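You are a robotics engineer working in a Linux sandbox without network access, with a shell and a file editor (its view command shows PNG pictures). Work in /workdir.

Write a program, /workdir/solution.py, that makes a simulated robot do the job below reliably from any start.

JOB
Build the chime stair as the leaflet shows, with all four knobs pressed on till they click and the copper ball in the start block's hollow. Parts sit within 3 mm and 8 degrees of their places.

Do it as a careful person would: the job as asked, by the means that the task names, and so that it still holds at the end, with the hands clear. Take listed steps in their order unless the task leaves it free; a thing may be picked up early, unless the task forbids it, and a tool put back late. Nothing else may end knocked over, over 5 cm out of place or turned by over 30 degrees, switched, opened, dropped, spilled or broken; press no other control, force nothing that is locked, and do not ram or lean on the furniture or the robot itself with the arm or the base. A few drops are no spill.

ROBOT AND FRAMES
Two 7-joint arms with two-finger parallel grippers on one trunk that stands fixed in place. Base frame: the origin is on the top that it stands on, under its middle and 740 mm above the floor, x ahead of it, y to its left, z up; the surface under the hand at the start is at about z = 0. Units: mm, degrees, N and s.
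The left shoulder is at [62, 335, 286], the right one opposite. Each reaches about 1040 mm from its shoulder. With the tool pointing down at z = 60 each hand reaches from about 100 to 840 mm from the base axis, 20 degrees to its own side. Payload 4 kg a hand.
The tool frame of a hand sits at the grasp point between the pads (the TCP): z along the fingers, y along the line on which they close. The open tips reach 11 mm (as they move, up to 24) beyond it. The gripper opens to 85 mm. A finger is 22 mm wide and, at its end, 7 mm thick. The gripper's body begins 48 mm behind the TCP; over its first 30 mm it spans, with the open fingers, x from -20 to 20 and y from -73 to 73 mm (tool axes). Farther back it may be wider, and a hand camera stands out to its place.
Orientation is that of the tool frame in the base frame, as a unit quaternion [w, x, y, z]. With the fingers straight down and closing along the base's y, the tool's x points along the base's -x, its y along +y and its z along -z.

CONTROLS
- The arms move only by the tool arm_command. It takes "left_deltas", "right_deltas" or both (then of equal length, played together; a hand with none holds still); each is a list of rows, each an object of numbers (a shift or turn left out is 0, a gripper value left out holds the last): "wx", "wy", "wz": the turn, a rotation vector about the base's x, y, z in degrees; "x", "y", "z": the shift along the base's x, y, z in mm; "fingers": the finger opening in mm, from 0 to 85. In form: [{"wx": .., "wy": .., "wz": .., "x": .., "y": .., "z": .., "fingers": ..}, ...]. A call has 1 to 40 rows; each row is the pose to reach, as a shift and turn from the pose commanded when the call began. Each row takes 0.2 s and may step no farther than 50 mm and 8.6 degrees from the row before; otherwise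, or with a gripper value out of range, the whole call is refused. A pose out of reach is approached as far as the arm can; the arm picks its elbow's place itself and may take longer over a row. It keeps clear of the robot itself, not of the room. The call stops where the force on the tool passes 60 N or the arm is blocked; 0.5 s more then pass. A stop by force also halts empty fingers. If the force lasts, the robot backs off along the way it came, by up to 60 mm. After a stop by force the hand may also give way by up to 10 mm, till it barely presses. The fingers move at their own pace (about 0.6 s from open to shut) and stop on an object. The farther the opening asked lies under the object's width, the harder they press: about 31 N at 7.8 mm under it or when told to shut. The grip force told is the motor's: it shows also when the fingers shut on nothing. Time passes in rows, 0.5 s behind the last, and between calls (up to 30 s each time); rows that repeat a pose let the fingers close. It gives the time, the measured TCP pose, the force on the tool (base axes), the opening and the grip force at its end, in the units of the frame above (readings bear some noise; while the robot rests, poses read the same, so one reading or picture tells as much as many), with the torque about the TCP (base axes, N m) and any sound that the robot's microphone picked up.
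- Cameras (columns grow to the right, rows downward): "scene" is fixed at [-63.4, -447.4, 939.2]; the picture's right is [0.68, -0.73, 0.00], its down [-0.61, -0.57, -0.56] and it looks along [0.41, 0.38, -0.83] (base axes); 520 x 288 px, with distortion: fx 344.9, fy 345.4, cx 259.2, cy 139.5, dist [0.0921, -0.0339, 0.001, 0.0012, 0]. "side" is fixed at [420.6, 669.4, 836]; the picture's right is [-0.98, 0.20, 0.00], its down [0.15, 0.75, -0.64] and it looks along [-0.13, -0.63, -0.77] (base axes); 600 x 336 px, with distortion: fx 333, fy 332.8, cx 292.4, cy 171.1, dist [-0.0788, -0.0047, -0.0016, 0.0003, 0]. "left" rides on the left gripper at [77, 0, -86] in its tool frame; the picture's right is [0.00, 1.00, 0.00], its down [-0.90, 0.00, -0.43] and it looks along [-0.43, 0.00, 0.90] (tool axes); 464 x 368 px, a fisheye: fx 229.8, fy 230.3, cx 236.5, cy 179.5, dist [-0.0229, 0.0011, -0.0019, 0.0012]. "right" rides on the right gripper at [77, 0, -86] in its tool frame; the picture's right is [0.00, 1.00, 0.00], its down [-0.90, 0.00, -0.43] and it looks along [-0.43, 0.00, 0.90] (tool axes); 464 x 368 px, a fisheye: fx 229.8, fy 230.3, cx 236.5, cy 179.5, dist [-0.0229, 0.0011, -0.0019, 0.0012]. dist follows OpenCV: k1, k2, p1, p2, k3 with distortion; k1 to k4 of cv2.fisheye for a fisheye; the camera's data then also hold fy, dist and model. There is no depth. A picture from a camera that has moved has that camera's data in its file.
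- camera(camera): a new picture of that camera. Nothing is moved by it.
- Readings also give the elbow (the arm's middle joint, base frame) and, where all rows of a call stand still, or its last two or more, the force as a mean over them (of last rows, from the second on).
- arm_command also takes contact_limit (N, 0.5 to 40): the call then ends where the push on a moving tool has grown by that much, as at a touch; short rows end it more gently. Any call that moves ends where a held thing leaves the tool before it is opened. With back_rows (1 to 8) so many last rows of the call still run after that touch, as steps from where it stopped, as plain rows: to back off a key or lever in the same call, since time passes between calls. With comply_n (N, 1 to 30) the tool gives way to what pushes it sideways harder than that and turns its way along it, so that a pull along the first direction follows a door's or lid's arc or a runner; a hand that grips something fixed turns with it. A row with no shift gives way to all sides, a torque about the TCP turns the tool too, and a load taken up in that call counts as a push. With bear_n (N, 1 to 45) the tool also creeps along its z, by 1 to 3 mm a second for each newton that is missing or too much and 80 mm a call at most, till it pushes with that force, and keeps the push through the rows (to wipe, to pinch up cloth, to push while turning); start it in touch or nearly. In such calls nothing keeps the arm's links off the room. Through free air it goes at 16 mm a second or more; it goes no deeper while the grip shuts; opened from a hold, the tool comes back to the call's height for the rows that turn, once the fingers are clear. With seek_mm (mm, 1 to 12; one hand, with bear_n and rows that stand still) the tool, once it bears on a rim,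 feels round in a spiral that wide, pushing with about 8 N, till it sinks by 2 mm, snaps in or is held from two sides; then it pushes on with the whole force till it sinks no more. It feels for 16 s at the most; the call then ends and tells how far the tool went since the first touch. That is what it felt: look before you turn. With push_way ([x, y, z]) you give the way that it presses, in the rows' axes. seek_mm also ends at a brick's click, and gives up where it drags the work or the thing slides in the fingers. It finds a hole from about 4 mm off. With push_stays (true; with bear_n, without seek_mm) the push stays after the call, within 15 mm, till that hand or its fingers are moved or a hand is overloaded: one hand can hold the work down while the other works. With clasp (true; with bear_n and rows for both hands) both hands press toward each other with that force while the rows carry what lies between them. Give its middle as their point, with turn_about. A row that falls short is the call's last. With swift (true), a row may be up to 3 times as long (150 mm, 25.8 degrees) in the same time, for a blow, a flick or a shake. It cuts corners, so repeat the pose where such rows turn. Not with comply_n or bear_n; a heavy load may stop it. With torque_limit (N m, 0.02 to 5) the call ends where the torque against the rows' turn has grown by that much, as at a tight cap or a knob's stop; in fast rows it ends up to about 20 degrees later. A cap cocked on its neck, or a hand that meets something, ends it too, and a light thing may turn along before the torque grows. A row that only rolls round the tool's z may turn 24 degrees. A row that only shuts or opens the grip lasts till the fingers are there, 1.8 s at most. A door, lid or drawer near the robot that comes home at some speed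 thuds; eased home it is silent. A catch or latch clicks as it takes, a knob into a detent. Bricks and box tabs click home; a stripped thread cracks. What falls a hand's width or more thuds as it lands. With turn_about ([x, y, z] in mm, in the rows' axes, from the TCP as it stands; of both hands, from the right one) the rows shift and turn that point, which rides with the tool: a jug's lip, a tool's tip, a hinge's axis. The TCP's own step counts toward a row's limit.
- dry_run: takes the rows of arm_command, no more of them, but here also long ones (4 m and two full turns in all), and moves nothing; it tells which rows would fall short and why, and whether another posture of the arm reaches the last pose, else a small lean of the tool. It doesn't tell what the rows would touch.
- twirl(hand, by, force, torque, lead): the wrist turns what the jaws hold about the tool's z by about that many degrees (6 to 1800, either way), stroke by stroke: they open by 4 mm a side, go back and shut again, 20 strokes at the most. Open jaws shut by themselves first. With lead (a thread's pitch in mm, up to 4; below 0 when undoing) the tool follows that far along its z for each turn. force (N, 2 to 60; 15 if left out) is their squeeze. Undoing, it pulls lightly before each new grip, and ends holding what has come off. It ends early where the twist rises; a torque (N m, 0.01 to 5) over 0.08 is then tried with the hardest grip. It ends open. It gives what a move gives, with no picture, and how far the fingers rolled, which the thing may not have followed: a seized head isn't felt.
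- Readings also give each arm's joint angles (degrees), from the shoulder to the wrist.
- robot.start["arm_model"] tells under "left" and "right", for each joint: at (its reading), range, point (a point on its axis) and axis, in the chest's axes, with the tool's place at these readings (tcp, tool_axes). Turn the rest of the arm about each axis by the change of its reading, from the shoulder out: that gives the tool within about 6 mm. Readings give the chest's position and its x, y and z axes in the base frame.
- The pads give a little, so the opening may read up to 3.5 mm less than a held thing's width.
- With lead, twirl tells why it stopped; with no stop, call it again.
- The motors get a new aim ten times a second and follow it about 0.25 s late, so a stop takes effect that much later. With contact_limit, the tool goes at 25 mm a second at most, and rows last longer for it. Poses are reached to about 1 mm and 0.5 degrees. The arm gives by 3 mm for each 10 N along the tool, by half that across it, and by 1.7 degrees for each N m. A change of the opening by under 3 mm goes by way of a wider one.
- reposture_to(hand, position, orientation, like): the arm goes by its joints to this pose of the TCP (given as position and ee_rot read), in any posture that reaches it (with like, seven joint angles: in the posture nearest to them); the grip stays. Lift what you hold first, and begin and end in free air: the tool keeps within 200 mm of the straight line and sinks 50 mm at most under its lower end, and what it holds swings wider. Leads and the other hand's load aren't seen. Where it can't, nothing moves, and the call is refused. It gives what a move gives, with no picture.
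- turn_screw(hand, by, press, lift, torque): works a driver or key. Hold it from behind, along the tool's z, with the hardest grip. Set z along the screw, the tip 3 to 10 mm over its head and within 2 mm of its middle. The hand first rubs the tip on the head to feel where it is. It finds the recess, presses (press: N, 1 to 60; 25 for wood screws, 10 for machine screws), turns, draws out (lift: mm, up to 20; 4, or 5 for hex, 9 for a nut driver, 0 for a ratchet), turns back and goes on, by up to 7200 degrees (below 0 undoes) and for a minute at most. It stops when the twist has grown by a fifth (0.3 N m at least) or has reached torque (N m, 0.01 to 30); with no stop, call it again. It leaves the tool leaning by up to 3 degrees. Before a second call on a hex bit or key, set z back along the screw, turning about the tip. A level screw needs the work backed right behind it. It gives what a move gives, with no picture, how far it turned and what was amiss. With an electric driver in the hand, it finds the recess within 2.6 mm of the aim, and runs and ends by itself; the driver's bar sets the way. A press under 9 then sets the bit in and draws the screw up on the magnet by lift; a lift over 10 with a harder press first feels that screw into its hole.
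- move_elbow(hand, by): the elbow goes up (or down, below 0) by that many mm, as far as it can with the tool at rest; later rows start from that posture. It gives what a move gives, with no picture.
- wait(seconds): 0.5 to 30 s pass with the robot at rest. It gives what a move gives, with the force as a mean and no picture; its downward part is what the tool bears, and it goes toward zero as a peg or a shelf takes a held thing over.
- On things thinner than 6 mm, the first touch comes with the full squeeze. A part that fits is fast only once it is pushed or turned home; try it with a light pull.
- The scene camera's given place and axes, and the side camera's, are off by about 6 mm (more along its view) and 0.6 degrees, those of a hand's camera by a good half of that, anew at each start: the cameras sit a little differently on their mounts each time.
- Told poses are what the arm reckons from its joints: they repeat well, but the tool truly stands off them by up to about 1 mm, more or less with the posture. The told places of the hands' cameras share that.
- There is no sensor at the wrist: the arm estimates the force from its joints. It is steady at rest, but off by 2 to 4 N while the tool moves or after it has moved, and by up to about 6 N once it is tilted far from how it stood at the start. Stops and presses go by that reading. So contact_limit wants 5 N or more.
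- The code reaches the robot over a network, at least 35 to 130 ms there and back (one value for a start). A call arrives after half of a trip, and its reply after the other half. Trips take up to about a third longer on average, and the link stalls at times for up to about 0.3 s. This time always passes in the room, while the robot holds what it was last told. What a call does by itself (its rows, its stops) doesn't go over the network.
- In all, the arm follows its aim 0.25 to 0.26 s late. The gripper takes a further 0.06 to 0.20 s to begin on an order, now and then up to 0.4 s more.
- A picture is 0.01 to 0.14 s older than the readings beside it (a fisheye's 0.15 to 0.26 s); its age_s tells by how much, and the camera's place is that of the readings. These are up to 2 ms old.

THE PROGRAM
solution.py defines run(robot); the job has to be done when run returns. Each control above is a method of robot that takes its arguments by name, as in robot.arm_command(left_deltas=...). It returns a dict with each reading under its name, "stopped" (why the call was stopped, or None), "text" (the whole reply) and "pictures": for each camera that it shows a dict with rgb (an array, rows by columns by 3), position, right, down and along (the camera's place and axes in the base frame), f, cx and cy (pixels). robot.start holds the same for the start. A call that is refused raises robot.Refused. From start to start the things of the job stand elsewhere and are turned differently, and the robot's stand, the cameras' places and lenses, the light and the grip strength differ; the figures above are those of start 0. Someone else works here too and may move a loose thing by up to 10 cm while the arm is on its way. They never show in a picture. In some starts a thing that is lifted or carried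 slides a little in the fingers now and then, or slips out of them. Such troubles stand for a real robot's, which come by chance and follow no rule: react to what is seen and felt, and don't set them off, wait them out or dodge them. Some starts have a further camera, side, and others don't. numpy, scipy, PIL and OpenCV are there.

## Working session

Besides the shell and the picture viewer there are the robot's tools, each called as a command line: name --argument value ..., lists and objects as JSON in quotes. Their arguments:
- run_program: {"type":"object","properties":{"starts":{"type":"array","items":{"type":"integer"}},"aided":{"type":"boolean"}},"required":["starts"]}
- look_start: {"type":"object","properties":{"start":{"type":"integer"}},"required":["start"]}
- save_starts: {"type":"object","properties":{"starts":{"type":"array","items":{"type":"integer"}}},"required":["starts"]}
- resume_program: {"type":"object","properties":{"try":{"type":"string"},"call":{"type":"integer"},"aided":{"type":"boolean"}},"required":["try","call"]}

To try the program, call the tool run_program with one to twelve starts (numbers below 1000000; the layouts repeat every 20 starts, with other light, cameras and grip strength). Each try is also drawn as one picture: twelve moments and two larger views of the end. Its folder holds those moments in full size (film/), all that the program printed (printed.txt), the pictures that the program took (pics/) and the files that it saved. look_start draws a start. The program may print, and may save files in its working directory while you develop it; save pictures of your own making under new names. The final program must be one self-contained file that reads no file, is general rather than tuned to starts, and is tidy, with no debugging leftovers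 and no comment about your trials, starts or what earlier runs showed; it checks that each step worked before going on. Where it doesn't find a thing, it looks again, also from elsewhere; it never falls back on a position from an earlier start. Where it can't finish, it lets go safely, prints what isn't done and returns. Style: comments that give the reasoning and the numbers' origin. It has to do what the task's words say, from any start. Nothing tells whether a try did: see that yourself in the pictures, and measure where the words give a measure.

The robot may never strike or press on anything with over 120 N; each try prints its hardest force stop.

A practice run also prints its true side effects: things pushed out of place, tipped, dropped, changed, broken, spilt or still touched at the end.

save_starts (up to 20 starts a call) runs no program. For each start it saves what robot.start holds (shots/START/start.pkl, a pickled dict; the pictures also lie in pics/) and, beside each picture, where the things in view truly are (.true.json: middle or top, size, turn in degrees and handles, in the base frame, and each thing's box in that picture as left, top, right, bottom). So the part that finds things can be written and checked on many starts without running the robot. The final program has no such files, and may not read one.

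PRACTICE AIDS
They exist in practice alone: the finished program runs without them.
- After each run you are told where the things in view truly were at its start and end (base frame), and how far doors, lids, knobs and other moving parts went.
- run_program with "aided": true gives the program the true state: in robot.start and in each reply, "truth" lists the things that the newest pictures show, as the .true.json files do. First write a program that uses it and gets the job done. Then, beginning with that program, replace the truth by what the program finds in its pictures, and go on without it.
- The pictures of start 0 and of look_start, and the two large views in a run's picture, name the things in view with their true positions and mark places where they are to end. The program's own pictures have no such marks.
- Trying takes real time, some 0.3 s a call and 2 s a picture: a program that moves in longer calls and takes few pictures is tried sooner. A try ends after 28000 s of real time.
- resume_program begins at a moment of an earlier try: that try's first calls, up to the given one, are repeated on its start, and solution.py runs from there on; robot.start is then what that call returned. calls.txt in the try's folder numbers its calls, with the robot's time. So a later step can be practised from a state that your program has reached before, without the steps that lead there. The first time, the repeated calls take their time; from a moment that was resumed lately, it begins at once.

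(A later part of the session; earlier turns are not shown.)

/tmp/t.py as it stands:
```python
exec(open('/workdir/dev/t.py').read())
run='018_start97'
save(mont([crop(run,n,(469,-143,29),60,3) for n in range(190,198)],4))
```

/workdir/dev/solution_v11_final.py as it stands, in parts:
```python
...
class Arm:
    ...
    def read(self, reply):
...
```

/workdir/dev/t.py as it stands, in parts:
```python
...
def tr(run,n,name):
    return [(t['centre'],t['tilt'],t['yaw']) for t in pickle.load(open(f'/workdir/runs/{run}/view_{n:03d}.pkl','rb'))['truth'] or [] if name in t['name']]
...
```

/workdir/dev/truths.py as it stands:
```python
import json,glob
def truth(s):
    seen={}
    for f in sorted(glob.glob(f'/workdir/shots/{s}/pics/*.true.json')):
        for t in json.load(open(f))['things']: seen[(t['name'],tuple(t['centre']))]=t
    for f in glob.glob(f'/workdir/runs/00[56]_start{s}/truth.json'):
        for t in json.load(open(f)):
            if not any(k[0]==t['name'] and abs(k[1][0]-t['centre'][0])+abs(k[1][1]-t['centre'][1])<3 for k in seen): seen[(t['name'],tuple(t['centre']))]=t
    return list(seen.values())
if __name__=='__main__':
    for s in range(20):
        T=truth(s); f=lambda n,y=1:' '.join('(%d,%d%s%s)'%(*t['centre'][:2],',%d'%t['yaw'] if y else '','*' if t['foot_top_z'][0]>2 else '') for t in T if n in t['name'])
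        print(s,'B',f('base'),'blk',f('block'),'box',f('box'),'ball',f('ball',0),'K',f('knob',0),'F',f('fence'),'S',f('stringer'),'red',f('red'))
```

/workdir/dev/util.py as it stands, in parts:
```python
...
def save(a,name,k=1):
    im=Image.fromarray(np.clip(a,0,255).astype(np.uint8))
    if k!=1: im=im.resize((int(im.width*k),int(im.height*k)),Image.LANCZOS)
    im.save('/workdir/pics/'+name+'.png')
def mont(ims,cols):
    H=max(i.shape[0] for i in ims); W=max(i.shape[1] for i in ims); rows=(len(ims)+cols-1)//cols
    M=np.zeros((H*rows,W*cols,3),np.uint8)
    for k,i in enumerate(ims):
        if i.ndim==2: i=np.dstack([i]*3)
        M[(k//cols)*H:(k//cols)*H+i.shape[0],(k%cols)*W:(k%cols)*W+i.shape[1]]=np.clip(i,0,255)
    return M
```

```bash
cd /workdir; cp dev/solution_v11_final.py solution.py; grep -n "DROP 10" -A150 runs/020_start34/log.txt | cut -c1-260 | grep -v "swing\|route" | head -120
```

```text
993:DROP 10 [ 397.82  -27.6   141.6    -0.06    0.36 -177.14]
994-cmd 3 [-10.26   6.22   3.     0.     0.     0.  ] 22.7 {}
995-   #455 t798/1181 r [387.4 -21.3 169.8] F [ 1.8 -0.5 -1.8] gap 22.8 q [ 43  27   0  98   0  55 -40]  
996-TROUBLE ball dropped on purpose
998-cmd 1 [0. 0. 0. 0. 0. 0.] 85 {}
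999-   #456 t799/1182 r [387.5 -21.4 169.7] F [ 1.2 -0.6 -1.7] gap 85.0 q [ 43  27   0  98   0  55 -40]  
1001-   #457 t802/1185 r [398.2 -27.4 210.3] F [-0.4  1.  -0.4] gap 85.0 q [ 42  25   1  94  -1  62 -89]  
1002-   #458 t803/1186 r [398.1 -27.3 210. ] F [-0.3  0.9 -0.6] gap 85.0 q [ 42  25   1  94  -1  62 -89]  
1003-   view 70
1004-glimpses [((0.43), array([ 543., -125.,    6.])), ((0.38), array([ 543., -102.,    6.])), ((0.38), array([ 543., -102.,    6.])), ((0.38), array([ 543., -103.,    6.])), ((0.38), array([ 543., -125.,    6.]))]
1007-   #460 t806/1190 r [ 542.8 -125.1  209.2] F [ 0.   1.9 -0.3] gap 85.0 q [ 24  34   1  78  -1  68 -89]  
1008-   #461 t807/1191 r [ 542.5 -125.1  210.3] F [ 0.1  1.3 -0.6] gap 85.0 q [ 24  34   1  78  -1  68 -89]  
1009-   view 71
1010-locate ball 0.3 [ 542.36 -153.73   39.29] 0 (4, 4, 6, 0.15, 0.15, 4)
1013-   #463 t810/1196 r [329.8  35.2 209.6] F [ 2.5 -0.7 -1.2] gap 85.0 q [ 54  25   0  93   0  62 -90]  
1014-   #464 t811/1196 r [330.1  35.1 209.6] F [1.7 0.1 0.1] gap 85.0 q [ 53  25   0  93   0  62 -90]  
1015-   view 72
1016-glimpses [((0.36), array([398., -27., 100.])), ((0.32), array([409., -92.,  28.])), ((0.3), array([403.,  40.,  28.])), ((0.3), array([403.,  40.,  28.])), ((0.29), array([409., -92.,  28.]))]
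1019-   #466 t814/1201 r [520.1  35.1 209.6] F [-0.2  1.1 -0.3] gap 85.0 q [ 39  42   1  62  -1  76 -89]  
1020-   #467 t814/1202 r [520.   35.2 209.9] F [0.4 1.4 0.6] gap 85.0 q [ 39  42   1  62  -1  76 -89]  
1021-   view 73
1022-glimpses [((0.4), array([ 540., -159.,    6.])), ((0.4), array([ 540., -159.,    6.])), ((0.4), array([ 540., -160.,    6.])), ((0.29), array([ 539., -136.,    6.])), ((0.29), array([ 539., -136.,    6.]))]
1025-   #469 t818/1207 r [ 374.6 -104.4  150.5] F [2.4 0.8 0. ] gap 85.0 q [ 36  22   1 111  -1  47 -89]  
1027-   #470 t819/1208 r [ 329.6 -155.5  210.5] F [ 1.4  2.  -0.5] gap 85.0 q [ 35   9   2 116   0  55 -89]  
1028-   #471 t820/1209 r [ 330.  -155.3  210.1] F [ 1.5  1.2 -0.3] gap 85.0 q [ 35   9   2 116   0  55 -89]  
1029-   view 74
1030-glimpses [((0.0), array([396., -26.,  97.])), ((0.0), array([546., -99.,   6.])), ((0.0), array([ 545., -136.,    6.])), ((0.0), array([ 545., -136.,    6.])), ((0.0), array([ 546., -141.,    6.]))]
1033-   #473 t823/1213 r [ 520.3 -154.9  209.6] F [-1.1 -0.1  0.2] gap 85.0 q [ 22  30   2  86  -1  65 -89]  
1034-   #474 t824/1214 r [ 519.8 -154.6  209.9] F [-0.5  0.7  0.2] gap 85.0 q [ 22  29   2  86  -1  65 -89]  
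1035-   view 75
1036-glimpses [((0.5), array([541., -93.,   6.])), ((0.5), array([541., -94.,   6.])), ((0.5), array([541., -94.,   6.])), ((0.47), array([541., -93.,   6.])), ((0.43), array([ 540., -138.,    6.]))]
1039-   #476 t835/1225 r [540.7 -93.3 210.1] F [-0.5  0.2 -0.6] gap 85.0 q [26 35 -1 76  1 69 89]  
1040-   #477 t836/1226 r [540.7 -93.3 210.1] F [-0.5  0.3 -0.6] gap 85.0 q [26 35 -1 76  1 69 89]  
1041-   view 76
1042-locate ball 0.08 [ 540.74 -100.6    20.19] 0 (10, 10, 10, 6, 6, 6)
1045-   #479 t838/1230 r [ 540.5 -138.   210.5] F [ 1.3  0.2 -0.6] gap 85.0 q [22 33  0 80  0 67 90]  
1046-   #480 t839/1231 r [ 540.7 -137.6  210.4] F [ 1.9  0.4 -0.3] gap 85.0 q [22 33  0 80  0 68 90]  
1047-   view 77
1048-locate ball 0.22 [ 539.95 -138.48   23.99] 0 (4, 4, 6, 0.15, 0.15, 4)
1051-   #482 t842/1236 r [ 381.1 -304.7  160.3] F [0.9 1.7 1.5] gap 85.0 q [  6  14   2 122  -1  45  98]  
1053-   #483 t844/1238 r [ 329.4 -391.4  260.2] F [ 1.6  0.5 -1.3] gap 85.0 q [ -8  -1   6 117   0  64 103]  
1056-   #484 t854/1246 l [330.3 225.3 209.7] F [-0.1  2.  -0.4] gap 85.0 q [ 18   5  -4 121   0  54 -90]  
1057-   #485 t855/1247 l [330.4 225.3 209.7] F [-0.1  1.8 -0.4] gap 85.0 q [ 18   5  -4 121   0  54 -90]  
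1058-   view 78
1059-glimpses []
1062-   #487 t866/1257 l [370.3 399.5 259.7] F [ 1.2 -0.5  0. ] gap 85.0 q [-12   5   0 111   0  64 103]  
1065-   #488 t872/1262 r [ 265.1 -196.3  150.2] F [1.5 0.4 0. ] gap 85.0 q [ 28   7  -5 134   1  39   6]  
1067-   #489 t878/1266 r [130.3  34.9 209.7] F [ 0.9  0.5 -0.3] gap 85.0 q [ 78  15   0 108   0  57 -89]  
1068-   #490 t879/1267 r [130.3  34.8 209.8] F [ 0.8  0.8 -1.1] gap 85.0 q [ 78  15   0 108   0  57 -89]  
1069-   view 79
1070-glimpses [((0.75), array([238., -32.,  61.])), ((0.75), array([238., -32.,  61.])), ((0.75), array([238., -32.,  61.])), ((0.74), array([238., -32.,  62.])), ((0.74), array([238., -32.,  62.]))]
1073-   #492 t881/1271 r [238.7 -32.  210.2] F [-0.6  1.1 -1. ] gap 85.0 q [ 59  12   0 112   0  55 -89]  
1074-   #493 t882/1272 r [238.4 -31.6 210.1] F [-0.2  1.  -1. ] gap 85.0 q [ 59  12   0 112   0  55 -90]  
1075-   view 80
1076-locate ball 0.69 [240.82 -33.32  61.3 ] 0 (4, 4, 0.5, 0.15, 0.15, 4)
1079-   #495 t889/1280 r [ 274.8 -237.9  150.9] F [ 0.9  2.1 -2. ] gap 85.0 q [ 26   5   4 136  -1  39   7]  
1081-   #496 t894/1285 r [ 329.8 -391.7  260.1] F [ 0.3  0.5 -0.4] gap 85.0 q [  5  -1  18 117   0  64 103]  
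1084-   #497 t905/1294 l [520.1 225.3 210.1] F [0.1 0.4 1.5] gap 85.0 q [ 14  27   2  90  -1  64 -89]  
1085-   #498 t906/1294 l [520.1 225.3 210.3] F [-0.5  0.2  0.5] gap 85.0 q [ 14  27   2  90  -1  64 -89]  
1086-   view 81
1087-glimpses [((0.33), array([543.,   3.,   6.])), ((0.33), array([543.,   4.,   6.])), ((0.33), array([543.,   4.,   6.])), ((0.27), array([543.,   4.,   6.]))]
1090-   #500 t917/1305 l [369.8 400.4 259.5] F [0.4 0.  0.1] gap 85.0 q [-16   5  -3 111   0  64 102]  
1093-   #501 t927/1313 r [ 130.2 -154.9  210.4] F [ 0.6  0.7 -1.7] gap 85.0 q [ 65  -9  -3 134   0  55 -89]  
1094-   #502 t928/1314 r [ 130.1 -154.8  210.4] F [ 0.8  0.7 -1.9] gap 85.0 q [ 65  -9  -3 134   0  55 -89]  
1095-   view 82
1096-glimpses [((0.38), array([303., -80.,  28.])), ((0.33), array([303., -80.,  28.])), ((0.33), array([303., -80.,  28.])), ((0.27), array([303., -79.,  28.])), ((0.29), array([ 155., -108.,   28.]))]
1099-   #504 t933/1319 r [ 329.8 -345.   209.8] F [ 1.7  1.6 -0.3] gap 85.0 q [ -1   2   3 124   0  54 -89]  
1100-   #505 t934/1320 r [ 329.7 -344.8  209.9] F [ 1.7  1.  -0.1] gap 85.0 q [ -1   2   3 124   0  54 -89]  
1101-   view 83
1102-glimpses [((0.23), array([ 486., -277.,   78.])), ((0.0), array([ 451., -226.,   10.])), ((0.0), array([ 451., -226.,   10.])), ((0.0), array([ 451., -226.,   10.])), ((0.0), array([ 448., -235.,   10.]))]
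1105-   #507 t937/1324 r [ 520.3 -344.7  210.2] F [-0.3 -0.9 -0.6] gap 85.0 q [ -1  26   1  92  -1  62 -89]  
1106-   #508 t938/1325 r [ 520.  -344.7  209.9] F [-0.1 -0.9 -1.2] gap 85.0 q [ -1  26   1  92  -1  62 -89]  
1107-   view 84
1108-glimpses [((0.53), array([ 541., -110.,    6.])), ((0.53), array([ 541., -110.,    6.])), ((0.53), array([ 542., -110.,    6.])), ((0.5), array([ 542., -110.,    6.])), ((0.38), array([ 541., -171.,    6.]))]
1111-   #510 t940/1329 r [ 541.3 -109.6  209.5] F [ 1.3 -0.2  0.5] gap 85.0 q [ 25  34   1  77   0  69 -90]  
1112-   #511 t941/1330 r [ 541.4 -110.   209.7] F [ 0.9 -0.3  0. ] gap 85.0 q [ 25  34   1  77   0  69 -90]  
1113-   view 85
1114-locate ball 0.14 [ 540.32 -150.75   22.96] 0 (4, 4, 6, 0.15, 0.15, 4)
1117-   #513 t948/1336 r [ 386.8 -296.6  160.6] F [ 2.   0.7 -0.3] gap 85.0 q [  5  15   0 120   0  45   6]  
1119-   #514 t953/1341 r [ 330.1 -391.1  260.2] F [-0.7  0.7 -2.8] gap 85.0 q [-14  -1  -1 117   0  64 103]  
1122-   #515 t959/1346 l [253.5 253.1 150.9] F [0.9 0.4 0.3] gap 85.0 q [ 16   2  -5 140   0  39   6]  
1124-   #516 t964/1351 l [202.5 116.5 210.1] F [0.1 1.2 1.5] gap 85.0 q [ 36   1 -20 125   0  54 -90]  
1125-   #517 t965/1352 l [202.6 116.7 210.1] F [0.4 1.1 1.5] gap 85.0 q [ 36   1 -20 125   0  54 -90]  
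1126-   view 86
1127-glimpses [((0.27), array([400.,  47.,  28.])), ((0.06), array([154.,  39.,  28.])), ((0.0), array([235., -20.,  28.])), ((0.0), array([234., -20.,  28.])), ((0.0), array([234., -20.,  28.]))]
1130-   #519 t972/1358 l [253.5 253.  150.2] F [ 1.1  0.  -0.8] gap 85.0 q [ 16   2  -6 140   0  38   7]  
1132-   #520 t977/1362 l [369.8 400.2 259.6] F [ 0.7 -0.4  1.8] gap 85.0 q [ -7   4   7 111   0  64 104]  
1135-   #521 t988/1370 r [ 256.9 -372.3  210. ] F [ 0.2 -0.2 -0.5] gap 85.0 q [-13  -7   0 133   0  54 -89]  
1136-   #522 t989/1370 r [ 257.  -372.2  210.1] F [ 0.3 -0.2 -0.3] gap 85.0 q [-13  -7   0 133   0  54 -89]  
1137-   view 87
1138-glimpses [((0.2), array([ 311., -341.,   23.])), ((0.17), array([ 178., -289.,   19.])), ((0.17), array([ 178., -289.,   18.])), ((0.0), array([ 480., -444.,   30.])), ((0.0), array([ 499., -444.,   10.]))]
1141-   #524 t1000/1383 r [ 329.9 -390.8  260.1] F [-0.7  0.2 -0.8] gap 85.0 q [ -2  -1  11 117   0  64 103]  
```

```bash
cd /workdir; export OMP_NUM_THREADS=1; awk 'NR>1141' runs/020_start34/log.txt | grep -n "locate ball 0.[6-9]\|plan\|TROUBLE\|STOP\|sight" | cut -c1-250 | head -24; n=$(grep -n "TROUBLE ball something is in the way" runs/020_start34/log.txt | head -1 | cut -d: -f1); sed -n "$((n-14)),$((n+16))p" runs/020_start34/log.txt | cut -c1-300; python3 - <<'EOF'
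exec(open('/workdir/dev/t.py').read())
for n in (70,79,80): print(n,tr('020_start34',n,'ball'))
EOF
```

```text
48:locate ball 0.64 [220.23 805.54   6.39] 0 (4, 4, 0.5, 0.15, 0.15, 4)
54:locate ball 0.66 [216.72 761.02  10.78] 0 (4, 4, 6, 0.15, 0.15, 4)
115:locate ball 0.66 [414.38 -43.57  28.31] 0 (4, 4, 0.5, 0.15, 0.15, 4)
175:locate ball 0.69 [240.66 -33.23  61.26] 0 (4, 4, 0.5, 0.15, 0.15, 4)
177:plan ball right 4.1 [ -0.    -0.    25.69   0.8  180.     0.  ] (5.0, 0, 0) None
185:locate ball 0.68 [240.58 -33.13  61.12] 0 (4, 4, 0.5, 0.15, 0.15, 4)
187:sight ball 0.66 [-0.83 -0.23 -0.81 -0.    0.    0.02] [ 241.51  -32.84   54.02    0.01    0.   -177.09]
192:locate ball 0.64 [240.48 -32.98  60.25] 0 (4, 4, 0.5, 0.15, 0.15, 4)
194:sight ball 0.26
195:TROUBLE ball it is not where it was
211:locate ball 0.63 [241.32 -33.48  61.31] 0 (4, 4, 0.5, 0.15, 0.15, 4)
475:locate ball 0.69 [241.08 -33.92  61.25] 0 (4, 4, 0.5, 0.15, 0.15, 4)
477:plan ball left 6.1 [  3.97   0.5   25.69 179.65  11.22   0.  ] (5.0, 4, 0) None
492:locate ball 0.6 [240.94 -33.78  61.01] 0 (4, 4, 0.5, 0.15, 0.15, 4)
494:sight ball 0.09
495:TROUBLE ball it is not where it was
516:locate ball 0.71 [240.86 -33.65  61.31] 0 (4, 4, 0.5, 0.15, 0.15, 4)
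653:locate ball 0.72 [216.76 803.21  10.56] 0 (4, 4, 6, 0.15, 0.15, 4)
655:plan ball left 2.2 [   0.     -0.     25.69  112.1  -140.83   -0.  ] (5.0, 0, 0) None
663:locate ball 0.7 [217.44 803.52   9.89] 0 (4, 4, 6, 0.15, 0.15, 4)
665:sight ball 0.53 [ 0.08  1.47 -0.23  0.   -0.    0.02] [ 216.79  801.64    4.15   -0.     -0.01 -177.02]
672:sight ball 0.56 [-0.25  1.92 -3.49 -0.    0.    0.02] [ 217.14  799.74    0.67    0.     -0.   -177.  ]
676:   #841 t1903/2303 l [217.2 800.3  31.8] F [ 0.3 -1.4 -0.1] gap 25.9 q [-70  45   2  96  -2  39  -7] STOP stopped in row 9 (left hand): the force on the tool changed by as much as was asked; the c 
677:TROUBLE ball something is in the way
locate ball 0.7 [217.44 803.52   9.89] 0 (4, 4, 6, 0.15, 0.15, 4)
flips [((0.66), (-0.0), 0)]
sight ball 0.53 [ 0.08  1.47 -0.23  0.   -0.    0.02] [ 216.79  801.64    4.15   -0.     -0.01 -177.02]
cmd 21 [  0.39  -1.55 -96.76   0.09  -0.01  -0.14] None {'contact_limit': 10}
   #837 t1897/2296 l [217.4 801.1  53.7] F [ 2.8 -0.1 -0.2] gap 25.9 q [-70  43   2  95  -2  43  -7]  
   #838 t1898/2297 l [217.4 801.3  54. ] F [ 3.5 -0.8 -0.6] gap 25.9 q [-70  43   2  95  -2  43  -7]  
   view 172
locate ball 0.55 [217.03 799.76   6.66] 0 (4, 4, 0.5, 0.15, 0.15, 4)
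flips [((0.51), (-0.0), 0)]
sight ball 0.56 [-0.25  1.92 -3.49 -0.    0.    0.02] [ 217.14  799.74    0.67    0.     -0.   -177.  ]
cmd 2 [-0.26 -1.56 -6.64  0.14 -0.02 -0.13] None {}
   #840 t1900/2301 l [217.1 800.   47.5] F [ 1.8 -0.2 -0.3] gap 25.9 q [-71  43   2  96  -2  41  -6]  
cmd 9 [  0.04  -0.26 -21.14  -0.32   0.03   0.43] None {'contact_limit': 10}
   #841 t1903/2303 l [217.2 800.3  31.8] F [ 0.3 -1.4 -0.1] gap 25.9 q [-70  45   2  96  -2  39  -7] STOP stopped in row 9 (left hand): the force on the tool changed by as much as was asked; the c 
TROUBLE ball something is in the way
plan ball left 3.3 [   0.     -0.     25.69   57.12 -170.7    -0.  ] (5.0, 0, 0) None
route 4093 [[217, 800, 164], [217, 800, 164]]
cmd 7 [  0.     0.   132.02   0.     0.     0.  ] None {}
   #842 t1908/2314 l [217.1 800.4 163.9] F [ 0.1  0.5 -0.9] gap 25.9 q [-70  33   3  89  -2  58  -7]  
swing [217. 800. 164.] 40 [-72.  33.   0.  89.  -0.  58.  32.]
   #843 t1910/2316 l [217.4 799.8 163.8] F [0.8 0.7 1.7] gap 25.9 q [-71  33   1  89   0  58  32]  
   #844 t1912/2316 l [217.4 799.8 163.7] F [0.8 0.3 1.7] gap 25.9 q [-71  33   1  89   0  58  32]  
   view 173
locate ball 0.59 [217.33 803.48   6.92] 0 (4, 4, 0.5, 0.15, 0.15, 4)
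flips [((0.55), (-0.0), 0)]
sight ball 0.53 [ 1.34 -4.79  0.56 -0.   -0.   -0.02] [ 215.54  804.45    1.23   -0.01    0.   -177.02]
cmd 24 [  -1.85    4.65 -112.78   -0.12   -0.05   -0.2 ] None {'contact_limit': 10}
   #846 t1918/2324 l [215.4 803.6  50.4] F [ 1.7 -1.2 -0.6] gap 25.9 q [-71  43   1  95  -1  42  33]  
   #847 t1919/2325 l [215.3 804.1  50.9] F [ 2.2 -0.9 -0.9] gap 25.9 q [-71  43   1  94  -1  42  33]  
   view 174
locate ball 0.62 [217.16 803.3    7.23] 0 (4, 4, 0.5, 0.15, 0.15, 4)
70 [([398.0, -27.0, 98.0], 11, 145.0)]
79 []
80 [([398.0, -27.0, 98.0], 11, 145.0)]
```

```bash
cd /workdir; grep -n "DROP 10" -A900 runs/020_start39/log.txt | grep "locate\|plan\|TROUBLE\|STOP\|sight\|=====\|view" | cut -c1-230 | head -70
```

```text
1316-TROUBLE ball dropped on purpose
1323-   view 93
1329-   view 94
1330-locate ball 0.83 [ 521.32 -292.36    6.15] 0 (4, 4, 0.5, 0.15, 0.15, 4)
1332-plan ball right 5.5 [  -0.     -0.     36.81 -177.22   31.49   -0.  ] None [ 540.41 -400.67   -0.4    -0.      0.   -139.85] DRAG [  19.1  -108.33]
1339-   view 95
1340-locate ball 0.88 [ 521.32 -292.1     4.83] 0 (4, 4, 6, 0.15, 0.15, 4)
1342-sight ball 0.71 [-0.25 -0.04 -1.3   0.    0.   -0.02] [ 521.48 -292.14   -1.71    0.     -0.   -139.86]
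1346-   #609 t1166/1583 r [ 521.  -292.2   36.5] F [0.  0.9 1.3] gap 0.0 q [   9   41    7  103   -8   36 -157] STOP stopped in row 13 (right hand): the force on the tool changed by as much as was asked; the 
1359-   view 96
1365-   view 97
1366-locate ball 0.67 [ 472.98 -537.27   14.18] 0 (4, 4, 6, 0.15, 0.15, 4)
1371-   view 98
1372-locate ball 0.72 [ 417.55 -530.72   10.12] 0 (4, 4, 0.5, 0.15, 0.15, 4)
1377-   view 99
1383-   view 100
1384-locate ball 0.67 [ 470.7  -535.51   10.33] 0 (4, 4, 0.5, 0.15, 0.15, 4)
1389-   view 101
1390-locate ball 0.61 [ 419.1  -533.08   16.47] 0 (4, 4, 6, 0.15, 0.15, 4)
1395-   view 102
1401-   view 103
1402-locate ball 0.66 [ 474.07 -533.     10.22] 0 (4, 4, 0.5, 0.15, 0.15, 4)
1407-   view 104
1408-locate ball 0.64 [ 425.21 -535.14   10.19] 0 (4, 4, 0.5, 0.15, 0.15, 4)
1415-   view 105
1421-   view 106
1422-locate ball 0.84 [ 529.46 -308.09    6.43] 0 (4, 4, 0.5, 0.15, 0.15, 4)
1424-plan ball right 5.2 [  3.49  -6.07  36.81 155.78 -90.17   0.  ] None [ 541.58 -377.05    0.14    0.     -0.   -139.87] DRAG [ 12.16 -68.94]
1431-   view 107
1432-locate ball 0.88 [ 529.62 -307.97    6.7 ] 0 (4, 4, 6, 0.15, 0.15, 4)
1434-sight ball 0.75 [-0.37 -0.25  0.18 -0.    0.    0.01] [ 529.55 -307.68    0.33    0.      0.   -139.86]
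1438-   #653 t1256/1699 r [ 524.8 -305.2   36.2] F [0.7 2.1 0.5] gap 0.0 q [  1  42  -3 102   4  36 154] STOP stopped in row 17 (right hand): the force on the tool changed by as much as was asked; the 
1451-   view 108
1457-   view 109
1458-locate ball 0.91 [ 542.67 -332.66    6.45] 0 (4, 4, 0.5, 0.15, 0.15, 4)
1460-plan ball right 3.2 [   5.37    4.49   36.81   61.38 -169.21   -0.  ] None [ 547.86 -362.22    0.2    -0.      0.   -139.88] DRAG [  5.21 -29.54]
1467-   view 110
1468-locate ball 0.93 [ 542.32 -332.66    7.04] 0 (4, 4, 6, 0.15, 0.15, 4)
1470-sight ball 0.75 [ 0.43 -0.47  0.51 -0.   -0.   -0.08] [ 542.02 -332.59    0.71   -0.      0.   -139.96]
1474-   #669 t1313/1759 r [ 541.6 -340.1   36.4] F [-1.1  0.9  2. ] gap 0.0 q [-2 43 -1 99  0 38 82] STOP stopped in row 15 (right hand): the force on the tool changed by as much as was asked; the 
1487-   view 111
1493-   view 112
1494-locate ball 0.91 [ 543.83 -342.42    6.42] 0 (4, 4, 0.5, 0.15, 0.15, 4)
1496-plan ball right 5.2 [  2.59   3.05  25.69 163.41  75.49   0.  ] (5.0, 4, 0) None
1503-   view 113
1504-locate ball 0.95 [ 543.79 -342.35    6.45] 0 (4, 4, 0.5, 0.15, 0.15, 4)
1506-sight ball 0.75 [-0.02 -0.14  0.06 -0.    0.   -0.03] [ 543.74 -342.32    0.19    0.      0.   -139.93]
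1510-   view 114
1511-locate ball 0.95 [ 543.75 -342.22    6.83] 0 (4, 4, 0.5, 0.15, 0.15, 4)
1513-sight ball 0.75 [-0.18 -0.18  0.77 -0.    0.   -0.05] [ 543.77 -342.07    0.97    0.      0.   -139.99]
1517-   #688 t1359/1809 r [ 543.8 -345.9   33.9] F [0.9 1.4 0.8] gap 25.2 q [ -1  44   2  98  -2  38 -86] STOP stopped in row 8 (right hand): the force on the tool changed by as much as was asked; the  
1518-TROUBLE ball something is in the way
1519-plan ball right 7.9 [  4.53   5.34  25.69 163.35  75.61   0.  ] (5.0, 7, 0) None
1526-   view 115
1527-locate ball 0.97 [ 543.72 -342.19    6.84] 0 (4, 4, 0.5, 0.15, 0.15, 4)
1529-sight ball 0.75 [ 0.28 -0.04 -0.1   0.   -0.   -0.06] [ 543.53 -342.22    0.86   -0.      0.   -140.05]
1533-   view 116
1534-locate ball 0.98 [ 543.63 -342.21    6.85] 0 (4, 4, 0.5, 0.15, 0.15, 4)
1536-sight ball 0.75 [-0.09 -0.07  0.08 -0.    0.    0.01] [ 543.56 -342.11    0.94    0.      0.   -140.04]
1540-   #697 t1384/1860 r [ 544.1 -348.9   33.8] F [-0.6  1.1  2.1] gap 25.6 q [ -1  44   2  98  -3  38 -85] STOP stopped in row 8 (right hand): the force on the tool changed by as much as was asked; the  
1541-TROUBLE ball something is in the way
1542-plan ball right 8.9 [ -0.     0.    25.69 163.75  74.73   0.  ] (5.0, 0, 0) None
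1549-   view 117
1550-locate ball 0.98 [ 543.64 -342.2     6.82] 0 (4, 4, 0.5, 0.15, 0.15, 4)
1552-sight ball 0.69 [ 0.04 -0.08 -0.08  0.   -0.    0.01] [ 543.47 -342.07    0.87    0.      0.   -140.03]
1556-   view 118
1557-locate ball 0.98 [ 543.68 -342.16    6.79] 0 (4, 4, 0.5, 0.15, 0.15, 4)
1559-sight ball 0.75 [-0.14  0.12 -0.04  0.    0.   -0.03] [ 543.67 -342.07    0.82    0.      0.   -140.06]
1563-   #706 t1409/1912 r [ 544.  -342.    33.9] F [3.3 0.8 1.7] gap 25.2 q [  0  44   2  98  -2  38 -87] STOP stopped in row 8 (right hand): the force on the tool changed by as much as was asked; the  
1564-TROUBLE ball something is in the way
```

```bash
cd /workdir; export OMP_NUM_THREADS=1; n=$(grep -n "TROUBLE ball the hand caught" runs/020_start34/log.txt | head -1 | cut -d: -f1); sed -n "$((n-16)),$((n+10))p" runs/020_start34/log.txt | cut -c1-420; cat > /tmp/t.py <<'EOF'
exec(open('/workdir/dev/t.py').read())
f=lambda r,n: cv2.putText(rgb_of(rv(r,n)).copy(),r[-2:]+':'+str(n),(4,16),0,.6,(255,0,255),2)
save(mont([f('020_start39',117),f('020_start39',118),f('020_start39',112),f('020_start34',173),crop('020_start34',70,(398,-27,98),40,4),crop('020_start34',79,(238,-32,61),40,4)],3))
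EOF
python3 /tmp/t.py
```

```text
   #851 t1924/2332 l [215.4 802.7  31.8] F [-1.  -2.1 10.9] gap 26.2 q [-71  45   1  96  -1  40  33]  
cmd 2 [ 0.   -0.61 -2.21  0.    0.    0.  ] None {}
   #852 t1925/2333 l [215.4 802.8  31.7] F [-0.1 -1.8 14.4] gap 26.2 q [-71  45   1  96  -1  39  33]  
cmd 2 [ 0.   -0.68 -2.14  0.    0.    0.  ] None {}
   #853 t1927/2335 l [216.  802.3  31.3] F [-0.1 -2.2 18. ] gap 25.9 q [-71  45   1  96  -1  39  33]  
cmd 2 [-0.42 -0.33 -1.86  0.    0.    0.  ] None {}
   #854 t1928/2336 l [215.9 802.4  31.3] F [ 0.3 -2.3 22.2] gap 26.2 q [-71  45   1  96  -1  39  33]  
cmd 2 [0. 0. 0. 0. 0. 0.] 4.699999999999999 {}
   #855 t1930/2339 l [216.3 802.3  32.1] F [ 0.9 -4.  22. ] gap 12.2 q [-71  45   1  96  -1  39  33]  
cmd 5 [ 0.  0. 16.  0.  0.  0.] None {}
   #856 t1931/2342 l [216.3 802.3  32.2] F [ 4.4  5.8 -6.9] gap 12.2 q [-71  45   1  96  -1  39  33]  
route 144214 [[216, 802, 49], [254, 767, 49], [287, 729, 49], [313, 688, 49], [333, 646, 49], [347, 603, 49], [355, 560, 49], [422, 490, 60], [470, 400, 60], [495, 297, 60], [492, 186, 60], [459, 76, 171], [397, -26, 171]]
cmd 2 [ 0.    0.   16.97  0.    0.    0.  ] None {}
   #857 t1932/2344 l [216.3 802.3  32.3] F [  9.1  15.9 -39.1] gap 12.2 q [-71  45   1  96  -1  40  33]  
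cmd 2 [ 0.    0.   16.87  0.15 -0.07 -0.  ] None {'contact_limit': 10}
   #858 t1934/2346 l [216.3 802.3  32.4] F [ 2.   1.8 -2.6] gap 12.2 q [-71  45   1  96  -1  40  33] STOP stopped in row 1 (left hand): the force on the tool changed by as much as was asked; the c 
TROUBLE ball the hand caught on something
route 4012 [[216, 802, 49], [216, 803, 49]]
cmd 2 [ 0.    0.   16.77  0.    0.    0.  ] None {}
   #859 t1935/2348 l [216.3 802.2  32.4] F [  8.2  16.7 -36.7] gap 12.2 q [-71  45   1  96  -1  40  33]  
cmd 2 [ 0.    0.1  16.77  0.    0.    0.  ] None {'contact_limit': 10}
   #860 t1936/2349 l [216.3 802.2  32.5] F [ 1.7  3.3 -3.2] gap 12.2 q [-71  45   1  96  -1  39  33] STOP stopped in row 1 (left hand): the force on the tool changed by as much as was asked; the c 
TROUBLE ball the hand caught on something
route 4016 [[216, 802, 49], [216, 803, 49]]
cmd 2 [ 0.    0.   16.67  0.    0.    0.  ] None {}
   #861 t1937/2350 l [216.2 802.1  32.5] F [  8.   17.4 -36.7] gap 12.2 q [-71  45   1  96  -1  39  33]  
cmd 2 [ 0.1   0.1  16.67 -0.04  0.11  0.11] None {'contact_limit': 10}
```

View /workdir/pics/a.png

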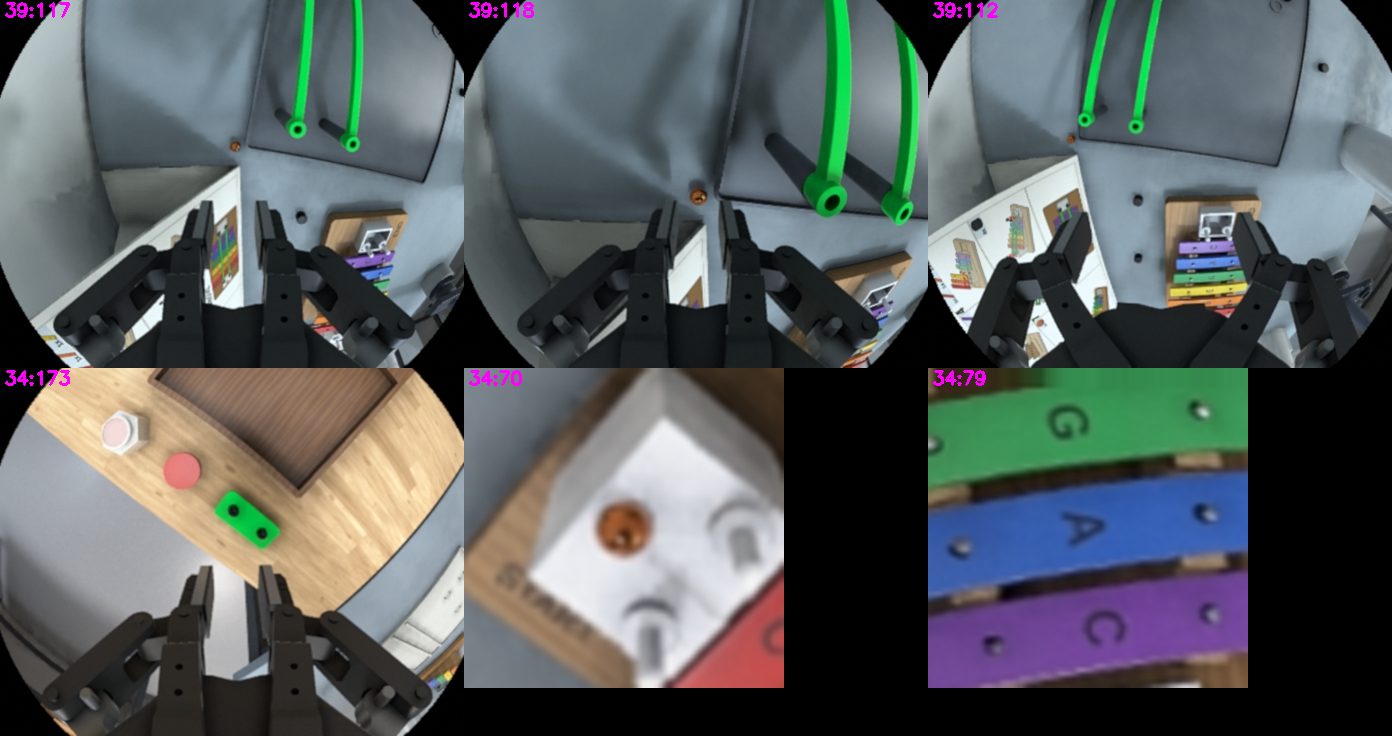

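```bash
cd /workdir; awk '/===== 0 /,/===== 5 /' runs/020_start32/log.txt | grep "locate\|plan\|TROUBLE\|STOP\|sight\|=====" | cut -c1-190 | head -70; sed -n '/^def table_shape/,/^def hand_shape/p' src/b_shapes.py | head -90
```

```text
===== 0 stringer call 34 t 81.4
sight stringer 0.78 [-5.56 -3.18 -0.11 -0.1  -0.   -0.07] [425.41 303.07   4.28  -0.05   0.11 -89.71]
sight stringer 0.84 [-5.2  -3.6   0.03 -0.09 -0.03  0.03] [479.31 303.     4.25  -0.03   0.05 -89.79]
sight end box 0.81 [ 0.37 -0.45 -0.26 -0.02 -0.03 -0.25] [ 280.35 -130.62    0.29   -0.09   -0.1  -157.64]
sight knob 0.8 [ 0.14  0.14 -0.02  0.    0.01  0.18] [ 481.16 -135.75    0.29    0.      0.      0.16]
plan stringer left 1.5 [-13.5    0.    42.34 180.     0.     0.  ] (0, 0) None
sight stringer 0.83 [ 5.84  2.53 -0.49 -0.    0.02  0.19] [427.96 297.24   3.78  -0.04   0.13 -89.52]
sight stringer 0.83 [-0.01 -0.1   0.15  0.01  0.01 -0.04] [427.87 297.24   3.93  -0.03   0.13 -89.56]
   #74 t193/492 l [333.6  64.6  58.3] F [-1.7 -0.3  1.4] gap 11.9 q [ 44  32   0 118   0  30 122] STOP stopped in row 10 (left hand): the force on the tool changed by as much as was asked; t
===== 1 stringer call 78 t 196.9
plan stringer left 1.1 [-13.5    0.    42.34 180.     0.     0.  ] (0, 0) None
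sight stringer 0.81 [ 5.83  2.68 -0.29  0.   -0.01  0.17] [482.01 297.18   3.95  -0.03   0.04 -89.63]
sight stringer 0.76 [ 0.13 -0.06  0.2   0.01  0.04 -0.  ] [481.96 297.05   4.15   0.01   0.07 -89.63]
TROUBLE stringer it slipped out of the fingers
locate stringer 0.78 [505.38 252.78  41.84] 0 (4, 4, 0.5, 0.15, 0.15, 4)
plan stringer left 1.1 [-13.5    0.    42.34 180.     0.     0.  ] (0, 0) None
locate stringer 0.54 [505.4  252.74  41.66] 0 (4, 4, 6, 0.15, 0.15, 4)
sight stringer 0.83 [ 6.12  2.73  0.03 -0.36  0.16  0.27] [507.58 246.39   3.81  -0.2    0.34 -94.68]
locate stringer 0.55 [507.62 246.03  42.06] 0 (4, 4, 0.5, 0.15, 0.15, 4)
sight stringer 0.75 [ 0.32  0.02  0.27  0.42  0.08 -0.15] [507.58 246.07   4.08   0.19   0.06 -94.83]
   #130 t292/626 l [345.9  -6.8  58.9] F [ 0.  -1.   1.6] gap 11.9 q [ 50  37   1 106  -1  36 127] STOP stopped in row 10 (left hand): the force on the tool changed by as much as was asked; 
===== 2 purple bar call 134 t 295.8
plan purple bar left 3.8 [ -0.     4.44  19.08 119.27 119.27 -15.7 ] (90, -15, 7) None
sight purple bar 0.11
TROUBLE purple bar it is not where it was
plan purple bar left 11.6 [ -0.     0.    25.25 127.28 127.28   0.  ] (90, 0, -1.2) None
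sight purple bar 0.91 [ 0.17 -0.27 -0.08 -0.01  0.    0.06] [337.44 310.57  12.59   0.    -0.01 -94.65]
sight purple bar 0.83 [ 0.66 -0.16 -0.26 -0.03  0.   -0.11] [337.23 309.93  12.33  -0.02   0.02 -94.76]
   #171 t354/707 l [263.5  13.4  71.2] F [ 0.  -1.4  1.3] gap 0.0 q [ 56  30  -2 118   2  32  21] STOP stopped in row 16 (left hand): the force on the tool changed by as much as was asked; t
===== 3 blue bar call 174 t 356.4
plan blue bar right 1.3 [   0.      0.     17.05  127.28 -127.28   -0.  ] (-90, 0, 7) None
sight blue bar 0.16
TROUBLE blue bar it is not where it was
plan blue bar right 17.3 [   0.     -6.64   27.28 -119.27  119.27   15.7 ] (-90, -15, -1.2) None
sight blue bar 0.91 [-0.29  0.76 -0.13  0.01 -0.   -0.11] [327.29 208.99  12.88   0.02  -0.02 -95.33]
sight blue bar 0.89 [-0.52  0.11 -0.01  0.07 -0.01  0.03] [327.45 209.49  12.87   0.07  -0.08 -95.31]
   #210 t419/789 r [288.6  25.9  81.6] F [-2.3 -0.5  1.8] gap 0.0 q [62 40 -2 97 12 56 28] STOP stopped in row 16 (right hand): the force on the tool changed by as much as was asked; the 
===== 4 green bar call 213 t 421.4
plan green bar left 4.4 [ -0.     4.44  19.08 119.27 119.27 -15.7 ] (90, -15, 7) None
sight green bar 0.15
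TROUBLE green bar it is not where it was
plan green bar left 9.4 [ -0.     7.9   19.45 113.44 113.44 -25.15] (90, -25, 7) [307.02 221.74  14.4    0.04  -0.03 -89.58]
sight green bar 0.85 [ 0.17 -0.06 -0.3   0.03  0.   -0.1 ] [341.84 360.52  12.27   0.03  -0.04 -94.86]
sight green bar 0.9 [ 0.54 -0.24 -0.57  0.03  0.   -0.04] [341.56 360.    11.69   0.06  -0.07 -94.9 ]
   #239 t464/845 l [315.3 221.8  38.5] F [ 0.8 -0.3  1. ] gap 22.1 q [ 15  40   0 116  -8  48  -9] STOP stopped in row 13 (left hand): the force on the tool changed by as much as was asked; 
plan green bar right 1.3 [   0.      0.     17.05  127.28 -127.28   -0.  ] (-90, 0, 7) None
sight green bar 0.91 [ 0.71 -2.42 -0.31 -0.01 -0.   -0.24] [305.41 221.02  14.09   0.03  -0.02 -89.81]
sight green bar 0.88 [-0.44  0.01 -0.53 -0.   -0.    0.04] [305.42 221.45  13.56   0.03  -0.02 -89.77]
   #254 t494/877 r [305.6 222.2  37.2] F [-1.9 -1.2  2.8] gap 34.3 q [ 65  56  -2  69   2  56 113] STOP stopped in row 8 (right hand): the force on the tool changed by as much as was asked; 
TROUBLE green bar something is in the way
plan green bar left 4.4 [ -0.     4.44  19.08 119.27 119.27 -15.7 ] (90, -15, 7) None
sight green bar 0.85 [-1.76  2.68 -0.41  0.04 -0.    0.23] [308.09 223.22  13.15   0.06  -0.06 -89.54]
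sight green bar 0.81 [ 0.48  0.18 -0.67  0.03  0.   -0.01] [308.27 222.74  12.48   0.09  -0.08 -89.54]
   #267 t522/908 l [313.1 222.8  37.1] F [-0.3 -0.6  1.8] gap 35.7 q [ 16  35  -1 125  -7  34 -12] STOP stopped in row 8 (left hand): the force on the tool changed by as much as was asked; t
TROUBLE green bar something is in the way
plan green bar right 5.9 [   0.     -4.44   19.08 -119.27  119.27   15.7 ] (-90, -15, 7) None
sight green bar 0.91 [ 1.71 -2.    0.01  0.01 -0.   -0.33] [306.29 221.01  12.49   0.1   -0.09 -89.88]
sight green bar 0.89 [-0.35  0.13  0.36  0.09 -0.    0.06] [306.42 221.36  12.85   0.16  -0.16 -89.82]
   #280 t550/941 r [301.8 221.6  37.4] F [-2.  -0.9  1.5] gap 35.4 q [73 53 -1 77 21 48 92] STOP stopped in row 8 (right hand): the force on the tool changed by as much as was asked; the  
TROUBLE green bar something is in the way
plan green bar right 6.8 [   0.      0.     17.05  127.28 -127.28   -0.  ] (-90, 0, 7) None
sight green bar 0.91 [ 0.39 -0.98  0.    0.   -0.    0.05] [305.44 220.97  12.85   0.16  -0.17 -89.77]
sight green bar 0.89 [-0.57  0.27  0.12  0.06 -0.   -0.  ] [305.7  221.54  12.97   0.2   -0.21 -89.78]
   #290 t568/964 r [305.6 221.6  36.9] F [-1.2 -1.4  2.6] gap 35.4 q [ 65  55  -3  70   3  55 112] STOP stopped in row 8 (right hand): the force on the tool changed by as much as was asked; 
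TROUBLE green bar something is in the way
plan green bar left 9.4 [ -0.     4.44  19.08 119.27 119.27 -15.7 ] (90, -15, 7) None
sight green bar 0.87 [-1.82  2.15 -0.27  0.02  0.    0.22] [307.84 223.37  12.71   0.22  -0.23 -89.56]
sight green bar 0.82 [ 0.68 -0.17 -0.46 -0.01  0.   -0.01] [307.68 222.69  12.25   0.21  -0.22 -89.57]
   #303 t597/994 l [312.5 223.4  37.2] F [0.6 0.5 1.5] gap 35.4 q [ 17  35   0 125  -8  34 -11] STOP stopped in row 8 (left hand): the force on the tool changed by as much as was asked; the 
TROUBLE green bar something is in the way
def table_shape():
    shape = Shape()
    shape.solid((-200, 1200), (-1200, 1200), (-100, 0))
    return shape


def mounts_shape():
    """The robot's trunk with its pole, and the columns of the two arms."""
    shape = Shape(steep=True)
    shape.drum(0, 0, 54, 0, 140)
    shape.drum(-10, 0, 35, 0, 900)
    for y in (-330, 330):
        shape.drum(60, y, 54, 0, 340)
    return shape


def link_shape(length):
    """A link is 46 in radius; the rest is the room that one arm leaves the other."""
    shape = Shape()
    shape.drum(0, 0, 100, -60, length + 60)
    return shape


def idle_hand_shape():
    """All that a hand and its camera take up, and 35 to spare."""
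    shape = Shape()
    shape.drum(0, 0, 135, -365, 25)
    return shape


def tip_reach(gap):
    """How far the finger tips stand beyond the TCP: they swing on links 57 mm long."""
    return math.sqrt(57.15 ** 2 - (gap / 2 - 5.2) ** 2) - 32.8


@functools.lru_cache(maxsize=None)
def hand_shape(gap):
```

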